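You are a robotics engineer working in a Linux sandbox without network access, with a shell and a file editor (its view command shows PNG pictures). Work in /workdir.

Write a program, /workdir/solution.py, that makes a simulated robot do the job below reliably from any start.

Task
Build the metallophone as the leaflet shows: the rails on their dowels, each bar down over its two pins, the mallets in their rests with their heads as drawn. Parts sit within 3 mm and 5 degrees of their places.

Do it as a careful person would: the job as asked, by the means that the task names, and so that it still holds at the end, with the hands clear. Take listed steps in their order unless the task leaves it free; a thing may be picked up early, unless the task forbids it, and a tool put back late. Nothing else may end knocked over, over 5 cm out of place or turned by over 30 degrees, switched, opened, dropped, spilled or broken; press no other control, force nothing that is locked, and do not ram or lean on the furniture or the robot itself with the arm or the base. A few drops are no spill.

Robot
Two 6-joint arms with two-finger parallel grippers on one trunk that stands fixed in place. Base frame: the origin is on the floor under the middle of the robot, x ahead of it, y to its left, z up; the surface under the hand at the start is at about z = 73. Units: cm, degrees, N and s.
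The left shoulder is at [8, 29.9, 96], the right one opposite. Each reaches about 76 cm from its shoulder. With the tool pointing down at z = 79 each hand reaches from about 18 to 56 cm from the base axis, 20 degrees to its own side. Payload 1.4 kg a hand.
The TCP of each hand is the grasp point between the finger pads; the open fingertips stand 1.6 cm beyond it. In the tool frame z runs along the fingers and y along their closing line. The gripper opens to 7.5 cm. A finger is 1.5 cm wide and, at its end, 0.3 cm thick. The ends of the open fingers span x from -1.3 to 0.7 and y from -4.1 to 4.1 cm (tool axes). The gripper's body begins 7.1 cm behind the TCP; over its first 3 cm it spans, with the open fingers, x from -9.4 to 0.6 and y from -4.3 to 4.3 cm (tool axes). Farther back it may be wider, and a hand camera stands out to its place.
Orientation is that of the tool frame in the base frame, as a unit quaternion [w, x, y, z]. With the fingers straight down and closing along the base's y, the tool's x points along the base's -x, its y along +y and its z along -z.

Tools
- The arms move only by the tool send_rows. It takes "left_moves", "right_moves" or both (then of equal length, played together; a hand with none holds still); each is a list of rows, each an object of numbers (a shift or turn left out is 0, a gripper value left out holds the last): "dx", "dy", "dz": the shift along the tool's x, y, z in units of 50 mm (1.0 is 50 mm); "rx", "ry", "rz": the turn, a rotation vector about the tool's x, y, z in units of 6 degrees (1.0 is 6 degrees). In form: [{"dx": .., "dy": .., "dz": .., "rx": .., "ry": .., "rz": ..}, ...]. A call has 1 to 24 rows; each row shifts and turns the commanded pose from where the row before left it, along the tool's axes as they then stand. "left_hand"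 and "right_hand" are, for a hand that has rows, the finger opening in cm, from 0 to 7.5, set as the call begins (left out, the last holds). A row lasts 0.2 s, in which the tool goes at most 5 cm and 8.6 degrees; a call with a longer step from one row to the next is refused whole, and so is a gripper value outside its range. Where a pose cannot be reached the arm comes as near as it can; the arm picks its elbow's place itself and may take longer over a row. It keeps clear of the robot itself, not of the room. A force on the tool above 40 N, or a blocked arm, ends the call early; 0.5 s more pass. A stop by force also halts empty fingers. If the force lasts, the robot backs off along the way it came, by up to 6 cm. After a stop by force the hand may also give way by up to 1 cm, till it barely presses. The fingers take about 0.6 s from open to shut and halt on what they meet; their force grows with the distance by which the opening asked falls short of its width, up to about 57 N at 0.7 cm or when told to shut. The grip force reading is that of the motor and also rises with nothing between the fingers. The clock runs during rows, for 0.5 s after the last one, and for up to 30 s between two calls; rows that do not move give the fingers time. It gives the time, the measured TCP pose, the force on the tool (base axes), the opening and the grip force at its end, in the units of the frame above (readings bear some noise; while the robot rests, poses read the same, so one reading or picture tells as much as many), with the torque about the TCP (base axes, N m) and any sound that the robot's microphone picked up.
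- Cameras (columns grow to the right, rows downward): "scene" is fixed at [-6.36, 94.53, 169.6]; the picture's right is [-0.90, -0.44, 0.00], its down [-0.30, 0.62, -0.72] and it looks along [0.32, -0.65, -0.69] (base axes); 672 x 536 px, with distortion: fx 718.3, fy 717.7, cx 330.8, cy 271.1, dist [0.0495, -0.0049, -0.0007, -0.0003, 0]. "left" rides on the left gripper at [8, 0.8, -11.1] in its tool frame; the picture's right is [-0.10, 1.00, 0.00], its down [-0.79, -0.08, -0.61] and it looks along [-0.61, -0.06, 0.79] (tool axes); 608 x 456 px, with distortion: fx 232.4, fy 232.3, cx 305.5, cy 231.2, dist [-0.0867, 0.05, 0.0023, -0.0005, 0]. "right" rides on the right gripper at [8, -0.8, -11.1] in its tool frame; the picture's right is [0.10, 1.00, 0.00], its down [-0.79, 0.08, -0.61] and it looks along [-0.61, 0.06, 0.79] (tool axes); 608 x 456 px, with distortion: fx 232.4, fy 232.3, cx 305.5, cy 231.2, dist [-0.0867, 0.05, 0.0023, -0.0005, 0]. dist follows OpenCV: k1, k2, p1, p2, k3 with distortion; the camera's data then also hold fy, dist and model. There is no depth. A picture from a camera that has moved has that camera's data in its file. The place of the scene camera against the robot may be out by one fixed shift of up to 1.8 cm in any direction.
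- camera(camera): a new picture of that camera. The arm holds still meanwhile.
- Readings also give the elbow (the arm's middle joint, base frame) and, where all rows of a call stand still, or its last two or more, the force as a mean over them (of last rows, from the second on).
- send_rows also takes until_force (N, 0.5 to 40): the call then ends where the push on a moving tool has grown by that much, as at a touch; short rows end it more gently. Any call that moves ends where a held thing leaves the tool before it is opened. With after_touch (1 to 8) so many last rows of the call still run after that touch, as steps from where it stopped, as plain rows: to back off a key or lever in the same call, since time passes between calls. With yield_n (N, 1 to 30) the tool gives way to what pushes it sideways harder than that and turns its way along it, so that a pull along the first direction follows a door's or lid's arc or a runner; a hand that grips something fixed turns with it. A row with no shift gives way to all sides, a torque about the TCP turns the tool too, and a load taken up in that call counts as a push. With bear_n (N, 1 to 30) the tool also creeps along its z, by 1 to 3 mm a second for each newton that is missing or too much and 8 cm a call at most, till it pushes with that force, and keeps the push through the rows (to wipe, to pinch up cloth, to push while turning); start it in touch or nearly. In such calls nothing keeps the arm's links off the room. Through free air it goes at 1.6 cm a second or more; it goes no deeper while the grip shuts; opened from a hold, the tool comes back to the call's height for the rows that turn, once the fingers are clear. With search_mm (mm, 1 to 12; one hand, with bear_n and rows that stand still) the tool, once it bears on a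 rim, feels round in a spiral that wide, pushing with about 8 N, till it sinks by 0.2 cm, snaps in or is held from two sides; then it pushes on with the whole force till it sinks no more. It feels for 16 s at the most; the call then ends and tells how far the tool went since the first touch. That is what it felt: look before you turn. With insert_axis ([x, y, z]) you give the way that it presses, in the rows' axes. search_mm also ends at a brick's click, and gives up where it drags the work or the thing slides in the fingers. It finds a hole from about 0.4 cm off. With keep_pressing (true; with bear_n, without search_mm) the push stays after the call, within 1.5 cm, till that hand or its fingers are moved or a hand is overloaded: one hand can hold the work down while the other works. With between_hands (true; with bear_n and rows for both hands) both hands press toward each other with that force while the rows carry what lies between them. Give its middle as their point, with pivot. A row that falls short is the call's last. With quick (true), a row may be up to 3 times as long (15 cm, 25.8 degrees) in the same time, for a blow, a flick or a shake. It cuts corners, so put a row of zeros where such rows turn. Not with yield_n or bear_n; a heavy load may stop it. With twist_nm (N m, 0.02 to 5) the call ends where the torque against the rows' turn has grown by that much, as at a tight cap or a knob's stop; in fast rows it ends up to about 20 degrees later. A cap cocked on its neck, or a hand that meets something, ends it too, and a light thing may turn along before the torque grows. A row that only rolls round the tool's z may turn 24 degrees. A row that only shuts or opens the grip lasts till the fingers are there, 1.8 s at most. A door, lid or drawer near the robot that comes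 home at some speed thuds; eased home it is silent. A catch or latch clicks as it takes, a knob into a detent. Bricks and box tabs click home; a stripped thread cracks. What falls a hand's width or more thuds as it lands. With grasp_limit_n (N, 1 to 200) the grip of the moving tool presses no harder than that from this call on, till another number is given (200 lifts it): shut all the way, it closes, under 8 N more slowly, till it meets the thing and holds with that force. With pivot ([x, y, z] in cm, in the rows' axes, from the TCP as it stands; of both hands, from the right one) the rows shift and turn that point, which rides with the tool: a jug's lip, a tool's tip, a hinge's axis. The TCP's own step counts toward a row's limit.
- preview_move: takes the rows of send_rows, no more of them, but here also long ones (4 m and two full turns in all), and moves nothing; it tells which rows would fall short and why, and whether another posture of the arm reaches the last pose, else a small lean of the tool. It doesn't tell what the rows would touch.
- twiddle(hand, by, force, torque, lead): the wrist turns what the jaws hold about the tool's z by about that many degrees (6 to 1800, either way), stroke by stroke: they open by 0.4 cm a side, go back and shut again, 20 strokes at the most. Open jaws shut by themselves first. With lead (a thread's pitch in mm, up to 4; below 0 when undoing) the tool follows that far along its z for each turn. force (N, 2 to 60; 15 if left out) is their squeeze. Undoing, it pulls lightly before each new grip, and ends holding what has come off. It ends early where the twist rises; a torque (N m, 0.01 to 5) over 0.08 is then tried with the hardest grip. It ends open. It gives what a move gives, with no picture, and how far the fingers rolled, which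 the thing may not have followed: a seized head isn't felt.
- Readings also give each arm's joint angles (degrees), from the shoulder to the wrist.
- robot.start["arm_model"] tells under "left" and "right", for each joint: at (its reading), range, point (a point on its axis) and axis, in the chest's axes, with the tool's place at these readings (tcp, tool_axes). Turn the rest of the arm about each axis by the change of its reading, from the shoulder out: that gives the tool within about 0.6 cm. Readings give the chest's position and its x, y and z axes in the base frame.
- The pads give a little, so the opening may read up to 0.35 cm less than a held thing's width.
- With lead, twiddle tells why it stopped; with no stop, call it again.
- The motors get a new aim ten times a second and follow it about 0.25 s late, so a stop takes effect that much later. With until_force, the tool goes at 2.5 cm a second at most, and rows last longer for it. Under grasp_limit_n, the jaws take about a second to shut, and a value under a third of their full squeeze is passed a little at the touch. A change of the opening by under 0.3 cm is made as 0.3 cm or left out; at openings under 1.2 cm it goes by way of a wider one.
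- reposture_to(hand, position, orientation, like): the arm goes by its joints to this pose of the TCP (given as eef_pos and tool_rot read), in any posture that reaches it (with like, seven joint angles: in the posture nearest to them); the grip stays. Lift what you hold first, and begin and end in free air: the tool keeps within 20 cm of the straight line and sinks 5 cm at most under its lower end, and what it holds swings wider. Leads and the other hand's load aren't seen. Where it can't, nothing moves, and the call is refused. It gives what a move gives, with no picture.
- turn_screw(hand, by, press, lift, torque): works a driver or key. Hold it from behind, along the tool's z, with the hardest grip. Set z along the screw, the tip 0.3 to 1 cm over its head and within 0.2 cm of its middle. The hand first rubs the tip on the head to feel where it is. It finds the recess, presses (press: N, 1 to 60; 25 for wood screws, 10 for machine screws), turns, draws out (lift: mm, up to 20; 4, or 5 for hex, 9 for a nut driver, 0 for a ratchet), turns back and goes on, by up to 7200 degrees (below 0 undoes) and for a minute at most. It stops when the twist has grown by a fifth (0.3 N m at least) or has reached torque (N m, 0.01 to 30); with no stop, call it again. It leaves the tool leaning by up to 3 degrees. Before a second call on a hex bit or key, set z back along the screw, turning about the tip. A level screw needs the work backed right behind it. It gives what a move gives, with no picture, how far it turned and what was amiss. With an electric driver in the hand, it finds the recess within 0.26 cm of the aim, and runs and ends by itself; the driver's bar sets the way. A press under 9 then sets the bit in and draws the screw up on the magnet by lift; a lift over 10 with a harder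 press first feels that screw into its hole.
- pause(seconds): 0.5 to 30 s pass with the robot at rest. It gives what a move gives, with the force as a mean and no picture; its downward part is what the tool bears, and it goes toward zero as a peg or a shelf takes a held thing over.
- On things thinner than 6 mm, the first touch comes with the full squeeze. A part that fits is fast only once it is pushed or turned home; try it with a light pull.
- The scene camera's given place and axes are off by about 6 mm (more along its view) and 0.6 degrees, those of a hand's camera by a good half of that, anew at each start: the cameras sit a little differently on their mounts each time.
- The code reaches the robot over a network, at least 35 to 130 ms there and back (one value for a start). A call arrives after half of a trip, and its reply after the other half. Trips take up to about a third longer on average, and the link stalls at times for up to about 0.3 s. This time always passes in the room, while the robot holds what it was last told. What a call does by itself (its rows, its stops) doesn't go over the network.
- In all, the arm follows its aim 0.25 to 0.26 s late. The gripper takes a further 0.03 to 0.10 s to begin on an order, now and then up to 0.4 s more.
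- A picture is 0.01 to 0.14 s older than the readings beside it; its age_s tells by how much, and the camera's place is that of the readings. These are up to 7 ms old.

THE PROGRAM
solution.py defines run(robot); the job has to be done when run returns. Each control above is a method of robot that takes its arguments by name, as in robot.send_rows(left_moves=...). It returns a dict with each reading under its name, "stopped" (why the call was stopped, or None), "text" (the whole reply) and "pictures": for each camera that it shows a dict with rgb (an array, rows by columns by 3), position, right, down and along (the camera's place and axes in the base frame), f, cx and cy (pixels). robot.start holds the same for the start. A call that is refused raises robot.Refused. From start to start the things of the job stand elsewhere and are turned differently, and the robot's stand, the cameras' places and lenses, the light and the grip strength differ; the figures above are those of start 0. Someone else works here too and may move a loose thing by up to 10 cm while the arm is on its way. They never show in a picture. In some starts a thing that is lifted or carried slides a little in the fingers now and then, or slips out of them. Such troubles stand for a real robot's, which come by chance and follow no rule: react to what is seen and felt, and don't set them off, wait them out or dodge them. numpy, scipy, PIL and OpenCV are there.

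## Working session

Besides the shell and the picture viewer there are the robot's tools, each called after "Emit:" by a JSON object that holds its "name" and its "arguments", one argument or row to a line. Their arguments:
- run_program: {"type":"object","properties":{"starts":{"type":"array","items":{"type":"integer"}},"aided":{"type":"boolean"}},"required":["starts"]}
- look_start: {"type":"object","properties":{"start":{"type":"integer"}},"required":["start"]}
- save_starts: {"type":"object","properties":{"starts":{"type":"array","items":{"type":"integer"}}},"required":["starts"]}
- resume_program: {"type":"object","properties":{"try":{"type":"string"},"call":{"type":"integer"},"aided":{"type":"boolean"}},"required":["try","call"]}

Start 0 reads:
clock: 0.0
left_eef_pos: [26.8, 28.95, 99.09]
left_tool_rot: [0.0, 0.0, 1.0, -0.002]
left_ft_force: [0.4, -0.3, -0.2]
left_wrist_torque: [0.02, 0.01, 0.02]
left_width: 7.49
left_gripper_force: 0.1
left_joint angles: [2.3, -4.3, 0.0, 106.3, 78.1, 89.8, 2.3]
left_elbow: [6.0, 30.01, 122.29]
right_eef_pos: [27.19, -1.78, 96.24]
right_tool_rot: [-0.001, -0.002, 1.0, 0.004]
right_ft_force: [-0.5, 0.2, -0.7]
right_wrist_torque: [0.02, 0.01, 0.03]
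right_width: 7.49
right_gripper_force: 0.1
right_joint angles: [47.6, 24.0, 0.0, 79.3, 76.3, 89.6, 47.5]
right_elbow: [14.61, -20.6, 120.11]
chest position: [0.02, -0.02, 96.01]
chest axes: [[1.0, -0.0002, 0.0], [0.0002, 1.0, 0.0], [0.0, 0.0, 1.0]]
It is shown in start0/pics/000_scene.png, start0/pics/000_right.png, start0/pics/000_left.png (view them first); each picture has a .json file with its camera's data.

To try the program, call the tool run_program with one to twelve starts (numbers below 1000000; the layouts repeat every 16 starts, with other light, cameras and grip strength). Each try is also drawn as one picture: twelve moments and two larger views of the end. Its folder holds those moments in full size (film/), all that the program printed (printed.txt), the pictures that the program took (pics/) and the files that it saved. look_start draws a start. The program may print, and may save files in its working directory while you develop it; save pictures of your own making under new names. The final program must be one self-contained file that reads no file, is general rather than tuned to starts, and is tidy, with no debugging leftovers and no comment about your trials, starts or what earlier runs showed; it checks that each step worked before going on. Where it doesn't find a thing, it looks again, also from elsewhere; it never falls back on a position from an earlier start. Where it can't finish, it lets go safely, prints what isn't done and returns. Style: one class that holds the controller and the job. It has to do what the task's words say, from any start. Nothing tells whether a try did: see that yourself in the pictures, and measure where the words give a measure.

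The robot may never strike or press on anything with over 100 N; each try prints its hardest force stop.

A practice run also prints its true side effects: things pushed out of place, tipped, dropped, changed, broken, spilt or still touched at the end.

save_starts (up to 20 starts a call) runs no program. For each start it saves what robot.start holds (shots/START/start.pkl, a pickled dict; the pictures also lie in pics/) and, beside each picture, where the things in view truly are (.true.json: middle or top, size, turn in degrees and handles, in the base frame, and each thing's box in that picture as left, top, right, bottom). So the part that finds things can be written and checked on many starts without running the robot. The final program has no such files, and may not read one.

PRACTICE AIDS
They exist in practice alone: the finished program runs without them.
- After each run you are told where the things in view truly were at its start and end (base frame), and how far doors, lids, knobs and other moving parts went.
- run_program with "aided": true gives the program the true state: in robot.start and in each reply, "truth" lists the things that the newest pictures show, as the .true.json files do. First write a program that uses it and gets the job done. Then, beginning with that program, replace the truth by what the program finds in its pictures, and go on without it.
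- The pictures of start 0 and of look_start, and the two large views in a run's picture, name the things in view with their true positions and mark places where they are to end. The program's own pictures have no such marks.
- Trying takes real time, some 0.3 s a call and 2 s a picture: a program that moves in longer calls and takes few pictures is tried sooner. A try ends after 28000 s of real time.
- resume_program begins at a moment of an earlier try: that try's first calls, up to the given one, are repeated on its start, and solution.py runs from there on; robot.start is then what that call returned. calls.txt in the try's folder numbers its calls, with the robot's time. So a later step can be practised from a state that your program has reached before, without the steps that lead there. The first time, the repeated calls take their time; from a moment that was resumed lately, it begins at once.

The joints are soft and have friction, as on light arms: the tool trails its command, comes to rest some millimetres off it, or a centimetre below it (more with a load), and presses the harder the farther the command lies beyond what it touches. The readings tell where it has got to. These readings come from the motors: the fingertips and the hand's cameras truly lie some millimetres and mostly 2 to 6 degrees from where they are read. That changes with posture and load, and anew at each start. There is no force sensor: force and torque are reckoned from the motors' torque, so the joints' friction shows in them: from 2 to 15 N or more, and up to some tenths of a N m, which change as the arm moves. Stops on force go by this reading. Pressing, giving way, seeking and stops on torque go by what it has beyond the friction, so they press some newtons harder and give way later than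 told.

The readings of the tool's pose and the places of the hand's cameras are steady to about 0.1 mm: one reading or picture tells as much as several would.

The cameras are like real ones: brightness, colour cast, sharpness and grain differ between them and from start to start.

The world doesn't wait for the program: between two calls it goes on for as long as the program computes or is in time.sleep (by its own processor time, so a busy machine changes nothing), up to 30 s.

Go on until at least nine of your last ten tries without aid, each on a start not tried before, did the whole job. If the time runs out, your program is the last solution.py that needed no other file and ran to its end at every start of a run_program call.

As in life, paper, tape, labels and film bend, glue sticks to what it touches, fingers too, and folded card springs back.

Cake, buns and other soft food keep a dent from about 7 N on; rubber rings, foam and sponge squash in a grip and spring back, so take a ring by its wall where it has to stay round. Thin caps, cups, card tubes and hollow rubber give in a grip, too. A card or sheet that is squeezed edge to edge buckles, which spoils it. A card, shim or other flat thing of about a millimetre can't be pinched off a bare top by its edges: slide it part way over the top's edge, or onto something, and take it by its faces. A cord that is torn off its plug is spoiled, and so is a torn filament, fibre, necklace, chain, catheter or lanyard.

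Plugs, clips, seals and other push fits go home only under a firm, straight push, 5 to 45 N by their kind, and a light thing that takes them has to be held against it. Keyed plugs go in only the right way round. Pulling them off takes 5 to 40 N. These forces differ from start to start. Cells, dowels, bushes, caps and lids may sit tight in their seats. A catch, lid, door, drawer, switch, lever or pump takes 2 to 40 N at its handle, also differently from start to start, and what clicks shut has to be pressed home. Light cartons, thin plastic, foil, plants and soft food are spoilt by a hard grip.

```bash
cd /workdir; ls -laR . | head -50; cat start0/pics/*.json; nproc; free -g; python3 -c "import sys,cv2,scipy,numpy;print(sys.version,cv2.__version__,scipy.__version__,numpy.__version__)"
```

```text
.:
total 16
drwxr-xr-x  4 agent agent 4096 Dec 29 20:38 .
drwxr-xr-x 22 root  root  4096 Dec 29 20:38 ..
drwxr-xr-x  2 agent agent 4096 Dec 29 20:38 pics
drwxr-xr-x  3 agent agent 4096 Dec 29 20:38 start0

./pics:
total 8
drwxr-xr-x 2 agent agent 4096 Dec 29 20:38 .
drwxr-xr-x 4 agent agent 4096 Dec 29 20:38 ..

./start0:
total 12
drwxr-xr-x 3 agent agent 4096 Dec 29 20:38 .
drwxr-xr-x 4 agent agent 4096 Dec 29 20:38 ..
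drwxr-xr-x 2 agent agent 4096 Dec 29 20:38 pics

./start0/pics:
total 1224
drwxr-xr-x 2 agent agent   4096 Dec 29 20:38 .
drwxr-xr-x 3 agent agent   4096 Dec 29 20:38 ..
-rw-r--r-- 1 agent agent    273 Jan  1  1970 000_left.json
-rw-r--r-- 1 agent agent 329551 Jan  1  1970 000_left.png
-rw-r--r-- 1 agent agent    270 Jan  1  1970 000_right.json
-rw-r--r-- 1 agent agent 386924 Jan  1  1970 000_right.png
-rw-r--r-- 1 agent agent    274 Jan  1  1970 000_scene.json
-rw-r--r-- 1 agent agent 511328 Jan  1  1970 000_scene.png
{"position": [18.78, 29.74, 110.21], "right": [0.0983, 0.9951, -0.0027], "down": [0.7872, -0.0761, 0.612], "along": [0.6089, -0.0622, -0.7908], "f": 232.4, "cx": 305.5, "cy": 231.2, "fy": 232.3, "dist": [-0.0867, 0.05, 0.0023, -0.0005, 0], "model": "radial", "age_s": 0.03}{"position": [19.24, -2.64, 107.25], "right": [-0.1, 0.9949, 0.0092], "down": [0.7874, 0.0735, 0.6121], "along": [0.6083, 0.0684, -0.7908], "f": 232.4, "cx": 305.5, "cy": 231.2, "fy": 232.3, "dist": [-0.0867, 0.05, 0.0023, -0.0005, 0], "model": "radial", "age_s": 0.049}{"position": [-6.36, 94.53, 169.6], "right": [-0.8984, -0.4391, 0.0], "down": [-0.304, 0.622, -0.7216], "along": [0.3169, -0.6483, -0.6923], "f": 718.3, "cx": 330.8, "cy": 271.1, "fy": 717.7, "dist": [0.0495, -0.0049, -0.0007, -0.0003, 0], "model": "radial", "age_s": 0.085}2
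               total        used        free      shared  buff/cache   available
Mem:               3           0           3           0           0           3
Swap:              0           0           0
3.13.15 (main, Aug  5 2026, 12:25:43) [GCC 15.3.0] 4.12.0 1.16.1 2.3.5
```

View /workdir/start0/pics/000_scene.png

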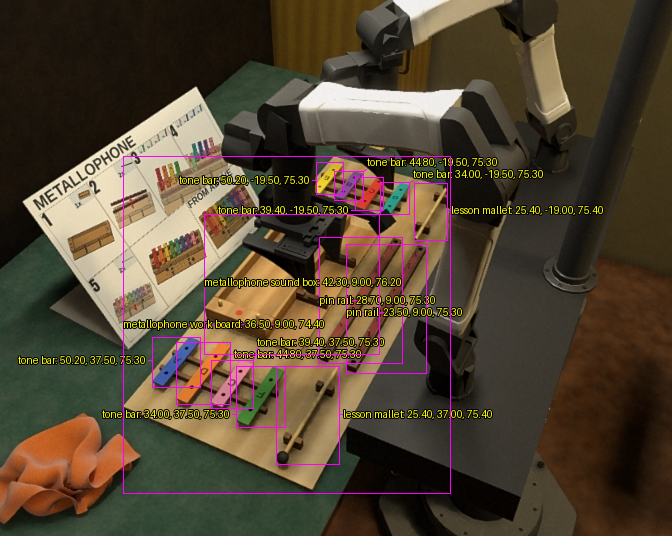

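View /workdir/start0/pics/000_right.png

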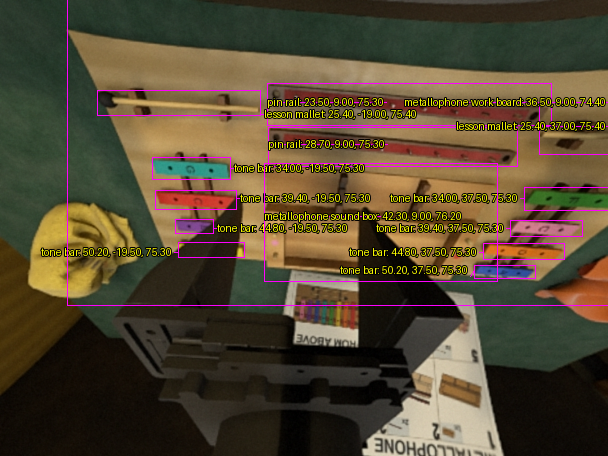

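View /workdir/start0/pics/000_left.png

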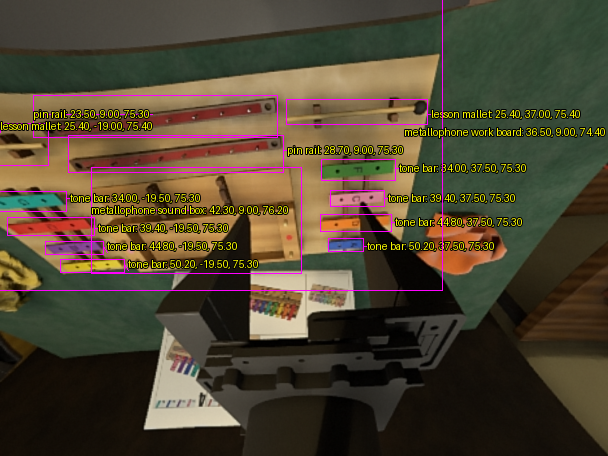

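Emit:
{"name": "save_starts", "arguments": {
  "starts": [0,1,2,3,4,5,6,7,8,9,10,11,12,13,14,15]
}}

```text
shots/0: start.pkl, pics/000_scene.true.json, pics/000_right.true.json, pics/000_left.true.json
shots/1: start.pkl, pics/000_scene.true.json, pics/000_right.true.json, pics/000_left.true.json
shots/2: start.pkl, pics/000_scene.true.json, pics/000_right.true.json, pics/000_left.true.json
shots/3: start.pkl, pics/000_scene.true.json, pics/000_right.true.json, pics/000_left.true.json
shots/4: start.pkl, pics/000_scene.true.json, pics/000_right.true.json, pics/000_left.true.json
shots/5: start.pkl, pics/000_scene.true.json, pics/000_right.true.json, pics/000_left.true.json
shots/6: start.pkl, pics/000_scene.true.json, pics/000_right.true.json, pics/000_left.true.json
shots/7: start.pkl, pics/000_scene.true.json, pics/000_right.true.json, pics/000_left.true.json
shots/8: start.pkl, pics/000_scene.true.json, pics/000_right.true.json, pics/000_left.true.json
shots/9: start.pkl, pics/000_scene.true.json, pics/000_right.true.json, pics/000_left.true.json
shots/10: start.pkl, pics/000_scene.true.json, pics/000_right.true.json, pics/000_left.true.json
shots/11: start.pkl, pics/000_scene.true.json, pics/000_right.true.json, pics/000_left.true.json
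shots/12: start.pkl, pics/000_scene.true.json, pics/000_right.true.json, pics/000_left.true.json
shots/13: start.pkl, pics/000_scene.true.json, pics/000_right.true.json, pics/000_left.true.json
shots/14: start.pkl, pics/000_scene.true.json, pics/000_right.true.json, pics/000_left.true.json
shots/15: start.pkl, pics/000_scene.true.json, pics/000_right.true.json, pics/000_left.true.json
```

```bash
cd /workdir; ls -la shots/0 shots/0/pics; cat shots/0/pics/000_scene.true.json; python3 -c "
import pickle,pprint
d=pickle.load(open('shots/0/start.pkl','rb'))
for k,v in d.items():
    if k=='pictures':
        for c,p in v.items():
            print(c,{a:(b.shape if hasattr(b,'shape') else b) for a,b in p.items()})
    else: print(k,':',v)
"
```

```text
shots/0:
total 2700
drwxr-xr-x  3 agent agent    4096 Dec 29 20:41 .
drwxr-xr-x 18 agent agent    4096 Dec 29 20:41 ..
drwxr-xr-x  2 agent agent    4096 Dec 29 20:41 pics
-rw-r--r--  1 agent agent 2749045 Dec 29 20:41 start.pkl

shots/0/pics:
total 1248
drwxr-xr-x 2 agent agent   4096 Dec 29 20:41 .
drwxr-xr-x 3 agent agent   4096 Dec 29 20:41 ..
-rw-r--r-- 1 agent agent    273 Jan  1  1970 000_left.json
-rw-r--r-- 1 agent agent 327656 Jan  1  1970 000_left.png
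-rw-r--r-- 1 agent agent   2283 Jan  1  1970 000_left.true.json
-rw-r--r-- 1 agent agent    270 Jan  1  1970 000_right.json
-rw-r--r-- 1 agent agent 389425 Jan  1  1970 000_right.png
-rw-r--r-- 1 agent agent   2290 Jan  1  1970 000_right.true.json
-rw-r--r-- 1 agent agent    274 Jan  1  1970 000_scene.json
-rw-r--r-- 1 agent agent 520200 Jan  1  1970 000_scene.png
-rw-r--r-- 1 agent agent   2293 Jan  1  1970 000_scene.true.json
{"time_s": 0.0, "things": [{"name": "pin rail", "centre": [28.7, 9.0, 75.3], "size": [33.6, 1.8, 2.9], "yaw": -90.0, "tilt": 0, "foot_top_z": [73.9, 76.8], "box": [319, 237, 402, 363]}, {"name": "pin rail", "centre": [23.5, 9.0, 75.3], "size": [33.6, 1.8, 2.9], "yaw": -90.0, "tilt": 0, "foot_top_z": [73.9, 76.8], "box": [346, 244, 426, 373]}, {"name": "tone bar", "centre": [39.4, -19.5, 75.3], "size": [2.2, 13.5, 0.5], "yaw": 0.0, "tilt": 0, "foot_top_z": [75.1, 75.6], "box": [355, 177, 383, 210]}, {"name": "tone bar", "centre": [44.8, 37.5, 75.3], "size": [2.2, 12.9, 0.5], "yaw": 0.0, "tilt": 0, "foot_top_z": [75.1, 75.6], "box": [176, 342, 230, 404]}, {"name": "tone bar", "centre": [50.2, -19.5, 75.3], "size": [2.2, 12.4, 0.5], "yaw": 0.0, "tilt": 0, "foot_top_z": [75.1, 75.6], "box": [316, 162, 343, 194]}, {"name": "tone bar", "centre": [34.0, 37.5, 75.3], "size": [2.2, 11.8, 0.5], "yaw": 0.0, "tilt": 0, "foot_top_z": [75.1, 75.6], "box": [236, 366, 285, 427]}, {"name": "tone bar", "centre": [34.0, -19.5, 75.3], "size": [2.2, 11.2, 0.5], "yaw": 0.0, "tilt": 0, "foot_top_z": [75.1, 75.6], "box": [380, 182, 409, 214]}, {"name": "tone bar", "centre": [50.2, 37.5, 75.3], "size": [2.2, 10.7, 0.5], "yaw": 0.0, "tilt": 0, "foot_top_z": [75.1, 75.6], "box": [152, 337, 200, 387]}, {"name": "tone bar", "centre": [44.8, -19.5, 75.3], "size": [2.2, 10.1, 0.5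], "yaw": 0.0, "tilt": 0, "foot_top_z": [75.1, 75.6], "box": [334, 171, 363, 200]}, {"name": "tone bar", "centre": [39.4, 37.5, 75.3], "size": [2.2, 9.5, 0.5], "yaw": 0.0, "tilt": 0, "foot_top_z": [75.1, 75.6], "box": [211, 360, 253, 408]}, {"name": "lesson mallet", "centre": [25.4, 37.0, 75.4], "size": [20.0, 1.9, 1.9], "yaw": 90.0, "tilt": 15, "foot_top_z": [74.3, 76.6], "box": [276, 366, 339, 464]}, {"name": "lesson mallet", "centre": [25.4, -19.0, 75.4], "size": [20.0, 1.9, 1.9], "yaw": -90.0, "tilt": 15, "foot_top_z": [74.3, 76.6], "box": [414, 183, 447, 240]}, {"name": "metallophone work board", "centre": [36.5, 9.0, 74.4], "size": [78.0, 34.0, 2.8], "yaw": -90.0, "tilt": 0, "foot_top_z": [73.0, 75.8], "box": [123, 156, 450, 493]}, {"name": "metallophone sound box", "centre": [42.3, 9.0, 76.2], "size": [35.0, 18.8, 4.6], "yaw": -90.0, "tilt": 0, "foot_top_z": [73.9, 78.5], "box": [204, 214, 379, 354]}]}stopped : None
text : clock: 0.0
left_eef_pos: [26.8, 28.95, 99.09]
left_tool_rot: [0.0, 0.0, 1.0, -0.002]
left_ft_force: [0.4, -0.3, -0.2]
left_wrist_torque: [0.02, 0.01, 0.02]
left_width: 7.49
left_gripper_force: 0.1
left_joint angles: [2.3, -4.3, 0.0, 106.3, 78.1, 89.8, 2.3]
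left_elbow: [6.0, 30.01, 122.29]
right_eef_pos: [27.19, -1.78, 96.24]
right_tool_rot: [-0.001, -0.002, 1.0, 0.004]
right_ft_force: [-0.5, 0.2, -0.7]
right_wrist_torque: [0.02, 0.01, 0.03]
right_width: 7.49
right_gripper_force: 0.1
right_joint angles: [47.6, 24.0, 0.0, 79.3, 76.3, 89.6, 47.5]
right_elbow: [14.61, -20.6, 120.11]
chest position: [0.02, -0.02, 96.01]
chest axes: [[1.0, -0.0002, 0.0], [0.0002, 1.0, 0.0], [0.0, 0.0, 1.0]]
clock : 0.0
left_eef_pos : [26.8, 28.95, 99.09]
left_tool_rot : [0.0, 0.0, 1.0, -0.002]
left_ft_force : [0.4, -0.3, -0.2]
left_wrist_torque : [0.02, 0.01, 0.02]
left_width : 7.49
left_gripper_force : 0.1
left_joint angles : [2.3, -4.3, 0.0, 106.3, 78.1, 89.8, 2.3]
left_elbow : [6.0, 30.01, 122.29]
right_eef_pos : [27.19, -1.78, 96.24]
right_tool_rot : [-0.001, -0.002, 1.0, 0.004]
right_ft_force : [-0.5, 0.2, -0.7]
right_wrist_torque : [0.02, 0.01, 0.03]
right_width : 7.49
right_gripper_force : 0.1
right_joint angles : [47.6, 24.0, 0.0, 79.3, 76.3, 89.6, 47.5]
right_elbow : [14.61, -20.6, 120.11]
chest position : [0.02, -0.02, 96.01]
chest axes : [[1.0, -0.0002, 0.0], [0.0002, 1.0, 0.0], [0.0, 0.0, 1.0]]
scene {'position': (3,), 'right': (3,), 'down': (3,), 'along': (3,), 'f': 718.3, 'cx': 330.8, 'cy': 271.1, 'fy': 717.7, 'dist': (5,), 'model': 'radial', 'age_s': 0.085, 'rgb': (536, 672, 3)}
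right {'position': (3,), 'right': (3,), 'down': (3,), 'along': (3,), 'f': 232.4, 'cx': 305.5, 'cy': 231.2, 'fy': 232.3, 'dist': (5,), 'model': 'radial', 'age_s': 0.049, 'rgb': (456, 608, 3)}
left {'position': (3,), 'right': (3,), 'down': (3,), 'along': (3,), 'f': 232.4, 'cx': 305.5, 'cy': 231.2, 'fy': 232.3, 'dist': (5,), 'model': 'radial', 'age_s': 0.03, 'rgb': (456, 608, 3)}
arm_model : {'left': {'at': [2.3, -4.32, 0.01, 106.29, 78.06, 89.85, 2.3], 'range': [[-148.0, 173.0], [-88.0, 118.0], [0.0, 0.0], [2.0, 175.0], [-88.0, 88.0], [2.0, 178.0], [-118.0, 118.0]], 'point': [[6.0, 30.0, -4.09], [8.0, 29.92, 0.0], [8.0, 29.92, 0.0], [6.01, 30.0, 26.33], [31.2, 28.98, 27.11], [35.15, 28.83, 19.71], [31.2, 28.98, 16.18]], 'axis': [[0.0, 0.0, -1.0], [0.0402, 0.9992, 0.0], [0.0, 0.0, 0.0], [0.0402, 0.9992, 0.0], [0.0402, 0.9992, 0.0], [0.9992, -0.0402, -0.0005], [0.0006, 0.0026, 1.0]], 'slides': [False, False, False, False, False, False, False], 'tcp': [26.79, 28.94, 3.09], 'tool_axes': [[-1.0, 0.0001, 0.0006], [0.0001, 1.0, -0.0026], [-0.0006, -0.0026, -1.0]]}, 'right': {'at': [47.65, 24.04, 0.0, 79.35, 76.27, 89.6, 47.47], 'range': [[-148.0, 173.0], [-88.0, 118.0], [0.0, 0.0], [2.0, 175.0], [-88.0, 88.0], [2.0, 178.0], [-118.0, 118.0]], 'point': [[6.0, -30.0, -4.09], [7.35, -28.52, 0.0], [7.35, -28.52, 0.0], [14.59, -20.57, 24.11], [31.58, -1.93, 24.28], [34.28, 1.02, 16.9], [31.61, -1.87, 13.35]], 'axis': [[0.0, 0.0, 1.0], [-0.739, 0.6737, 0.0], [0.0, 0.0, 0.0], [-0.739, 0.6737, 0.0], [-0.739, 0.6737, 0.0], [-0.6737, -0.739, -0.006], [-0.0012, 0.0092, -1.0]], 'slides': [False, False, False, False, False, False, False], 'tcp': [27.19, -1.76, 0.25], 'tool_axes': [[-1.0, -0.0031, 0.0011], [-0.0031, 1.0, 0.0092], [-0.0012, 0.0092, -1.0]]}}
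```

```bash
cd /workdir; mkdir -p v; python3 -c "
from PIL import Image
W=Image.new('RGB',(672*4,536*4))
for i in range(16):
    W.paste(Image.open(f'shots/{i}/pics/000_scene.png'),(672*(i%4),536*(i//4)))
W.crop((0,0,672*4,536*2)).resize((2016,804),Image.LANCZOS).save('v/a.png');W.crop((0,536*2,672*4,536*4)).resize((2016,804),Image.LANCZOS).save('v/b.png')
Image.open('shots/0/pics/000_scene.png').crop((0,70,460,500)).resize((1610,1505),Image.LANCZOS).save('v/c.png')
"
python3 -c "
import json
for i in range(16):
    t=json.load(open(f'shots/{i}/pics/000_scene.true.json'))['things']
    print(i)
    for x in t: print('   ',x['name'][:22],x['centre'],x['size'],x['yaw'],x['tilt'],x['foot_top_z'])
" | head -120
```

```text
0
    pin rail [28.7, 9.0, 75.3] [33.6, 1.8, 2.9] -90.0 0 [73.9, 76.8]
    pin rail [23.5, 9.0, 75.3] [33.6, 1.8, 2.9] -90.0 0 [73.9, 76.8]
    tone bar [39.4, -19.5, 75.3] [2.2, 13.5, 0.5] 0.0 0 [75.1, 75.6]
    tone bar [44.8, 37.5, 75.3] [2.2, 12.9, 0.5] 0.0 0 [75.1, 75.6]
    tone bar [50.2, -19.5, 75.3] [2.2, 12.4, 0.5] 0.0 0 [75.1, 75.6]
    tone bar [34.0, 37.5, 75.3] [2.2, 11.8, 0.5] 0.0 0 [75.1, 75.6]
    tone bar [34.0, -19.5, 75.3] [2.2, 11.2, 0.5] 0.0 0 [75.1, 75.6]
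    tone bar [50.2, 37.5, 75.3] [2.2, 10.7, 0.5] 0.0 0 [75.1, 75.6]
    tone bar [44.8, -19.5, 75.3] [2.2, 10.1, 0.5] 0.0 0 [75.1, 75.6]
    tone bar [39.4, 37.5, 75.3] [2.2, 9.5, 0.5] 0.0 0 [75.1, 75.6]
    lesson mallet [25.4, 37.0, 75.4] [20.0, 1.9, 1.9] 90.0 15 [74.3, 76.6]
    lesson mallet [25.4, -19.0, 75.4] [20.0, 1.9, 1.9] -90.0 15 [74.3, 76.6]
    metallophone work boar [36.5, 9.0, 74.4] [78.0, 34.0, 2.8] -90.0 0 [73.0, 75.8]
    metallophone sound box [42.3, 9.0, 76.2] [35.0, 18.8, 4.6] -90.0 0 [73.9, 78.5]
1
    pin rail [33.7, 4.0, 75.3] [33.6, 1.8, 2.9] -90.0 0 [73.9, 76.8]
    pin rail [28.5, 4.0, 75.3] [33.6, 1.8, 2.9] -90.0 0 [73.9, 76.8]
    tone bar [44.4, -24.5, 75.3] [2.2, 13.5, 0.5] 0.0 0 [75.1, 75.6]
    tone bar [49.8, 32.5, 75.3] [2.2, 12.9, 0.5] 0.0 0 [75.1, 75.6]
    tone bar [55.2, -24.5, 75.3] [2.2, 12.4, 0.5] 0.0 0 [75.1, 75.6]
    tone bar [39.0, 32.5, 75.3] [2.2, 11.8, 0.5] 0.0 0 [75.1, 75.6]
    tone bar [39.0, -24.5, 75.3] [2.2, 11.2, 0.5] 0.0 0 [75.1, 75.6]
    tone bar [55.2, 32.5, 75.3] [2.2, 10.7, 0.5] 0.0 0 [75.1, 75.6]
    tone bar [49.8, -24.5, 75.3] [2.2, 10.1, 0.5] 0.0 0 [75.1, 75.6]
    tone bar [44.4, 32.5, 75.3] [2.2, 9.5, 0.5] 0.0 0 [75.1, 75.6]
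    lesson mallet [30.4, 32.0, 75.4] [20.0, 1.9, 1.9] 90.0 15 [74.3, 76.6]
    lesson mallet [30.4, -24.0, 75.4] [20.0, 1.9, 1.9] -90.0 15 [74.3, 76.6]
    metallophone work boar [41.5, 4.0, 74.4] [78.0, 34.0, 2.8] -90.0 0 [73.0, 75.8]
    metallophone sound box [47.3, 4.0, 76.2] [35.0, 18.8, 4.6] -90.0 0 [73.9, 78.5]
2
    pin rail [43.7, 4.0, 75.3] [33.6, 1.8, 2.9] -90.0 0 [73.9, 76.8]
    pin rail [38.5, 4.0, 75.3] [33.6, 1.8, 2.9] -90.0 0 [73.9, 76.8]
    tone bar [54.4, -24.5, 75.3] [2.2, 13.5, 0.5] 0.0 0 [75.1, 75.6]
    tone bar [59.8, 32.5, 75.3] [2.2, 12.9, 0.5] 0.0 0 [75.1, 75.6]
    tone bar [65.2, -24.5, 75.3] [2.2, 12.4, 0.5] 0.0 0 [75.1, 75.6]
    tone bar [49.0, 32.5, 75.3] [2.2, 11.8, 0.5] 0.0 0 [75.1, 75.6]
    tone bar [49.0, -24.5, 75.3] [2.2, 11.2, 0.5] 0.0 0 [75.1, 75.6]
    tone bar [65.2, 32.5, 75.3] [2.2, 10.7, 0.5] 0.0 0 [75.1, 75.6]
    tone bar [59.8, -24.5, 75.3] [2.2, 10.1, 0.5] 0.0 0 [75.1, 75.6]
    tone bar [54.4, 32.5, 75.3] [2.2, 9.5, 0.5] 0.0 0 [75.1, 75.6]
    lesson mallet [40.4, 32.0, 75.4] [20.0, 1.9, 1.9] 90.0 15 [74.3, 76.6]
    lesson mallet [40.4, -24.0, 75.4] [20.0, 1.9, 1.9] -90.0 15 [74.3, 76.6]
    metallophone work boar [51.5, 4.0, 74.4] [78.0, 34.0, 2.8] -90.0 0 [73.0, 75.8]
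    metallophone sound box [57.3, 4.0, 76.2] [35.0, 18.8, 4.6] -90.0 0 [73.9, 78.5]
3
    pin rail [38.7, 9.0, 75.3] [33.6, 1.8, 2.9] -90.0 0 [73.9, 76.8]
    pin rail [33.5, 9.0, 75.3] [33.6, 1.8, 2.9] -90.0 0 [73.9, 76.8]
    tone bar [49.4, -19.5, 75.3] [2.2, 13.5, 0.5] 0.0 0 [75.1, 75.6]
    tone bar [54.8, 37.5, 75.3] [2.2, 12.9, 0.5] 0.0 0 [75.1, 75.6]
    tone bar [60.2, -19.5, 75.3] [2.2, 12.4, 0.5] 0.0 0 [75.1, 75.6]
    tone bar [44.0, 37.5, 75.3] [2.2, 11.8, 0.5] 0.0 0 [75.1, 75.6]
    tone bar [44.0, -19.5, 75.3] [2.2, 11.2, 0.5] 0.0 0 [75.1, 75.6]
    tone bar [60.2, 37.5, 75.3] [2.2, 10.7, 0.5] 0.0 0 [75.1, 75.6]
    tone bar [54.8, -19.5, 75.3] [2.2, 10.1, 0.5] 0.0 0 [75.1, 75.6]
    tone bar [49.4, 37.5, 75.3] [2.2, 9.5, 0.5] 0.0 0 [75.1, 75.6]
    lesson mallet [35.4, 37.0, 75.4] [20.0, 1.9, 1.9] 90.0 15 [74.3, 76.6]
    lesson mallet [35.4, -19.0, 75.4] [20.0, 1.9, 1.9] -90.0 15 [74.3, 76.6]
    metallophone work boar [46.5, 9.0, 74.4] [78.0, 34.0, 2.8] -90.0 0 [73.0, 75.8]
    metallophone sound box [52.3, 9.0, 76.2] [35.0, 18.8, 4.6] -90.0 0 [73.9, 78.5]
4
    pin rail [38.7, 4.0, 75.3] [33.6, 1.8, 2.9] -90.0 0 [73.9, 76.8]
    pin rail [33.5, 4.0, 75.3] [33.6, 1.8, 2.9] -90.0 0 [73.9, 76.8]
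    tone bar [49.4, -24.5, 75.3] [2.2, 13.5, 0.5] 0.0 0 [75.1, 75.6]
    tone bar [54.8, 32.5, 75.3] [2.2, 12.9, 0.5] 0.0 0 [75.1, 75.6]
    tone bar [60.2, -24.5, 75.3] [2.2, 12.4, 0.5] 0.0 0 [75.1, 75.6]
    tone bar [44.0, 32.5, 75.3] [2.2, 11.8, 0.5] 0.0 0 [75.1, 75.6]
    tone bar [44.0, -24.5, 75.3] [2.2, 11.2, 0.5] 0.0 0 [75.1, 75.6]
    tone bar [60.2, 32.5, 75.3] [2.2, 10.7, 0.5] 0.0 0 [75.1, 75.6]
    tone bar [54.8, -24.5, 75.3] [2.2, 10.1, 0.5] 0.0 0 [75.1, 75.6]
    tone bar [49.4, 32.5, 75.3] [2.2, 9.5, 0.5] 0.0 0 [75.1, 75.6]
    lesson mallet [35.4, 32.0, 75.4] [20.0, 1.9, 1.9] 90.0 15 [74.3, 76.6]
    lesson mallet [35.4, -24.0, 75.4] [20.0, 1.9, 1.9] -90.0 15 [74.3, 76.6]
    metallophone work boar [46.5, 4.0, 74.4] [78.0, 34.0, 2.8] -90.0 0 [73.0, 75.8]
    metallophone sound box [52.3, 4.0, 76.2] [35.0, 18.8, 4.6] -90.0 0 [73.9, 78.5]Traceback (most recent call last):
  File "<string>", line 6, in <module>
    for x in t: print('   ',x['name'][:22],x['centre'],x['size'],x['yaw'],x['tilt'],x['foot_top_z'])
                                                       ~^^^^^^^^
KeyError: 'size'
```

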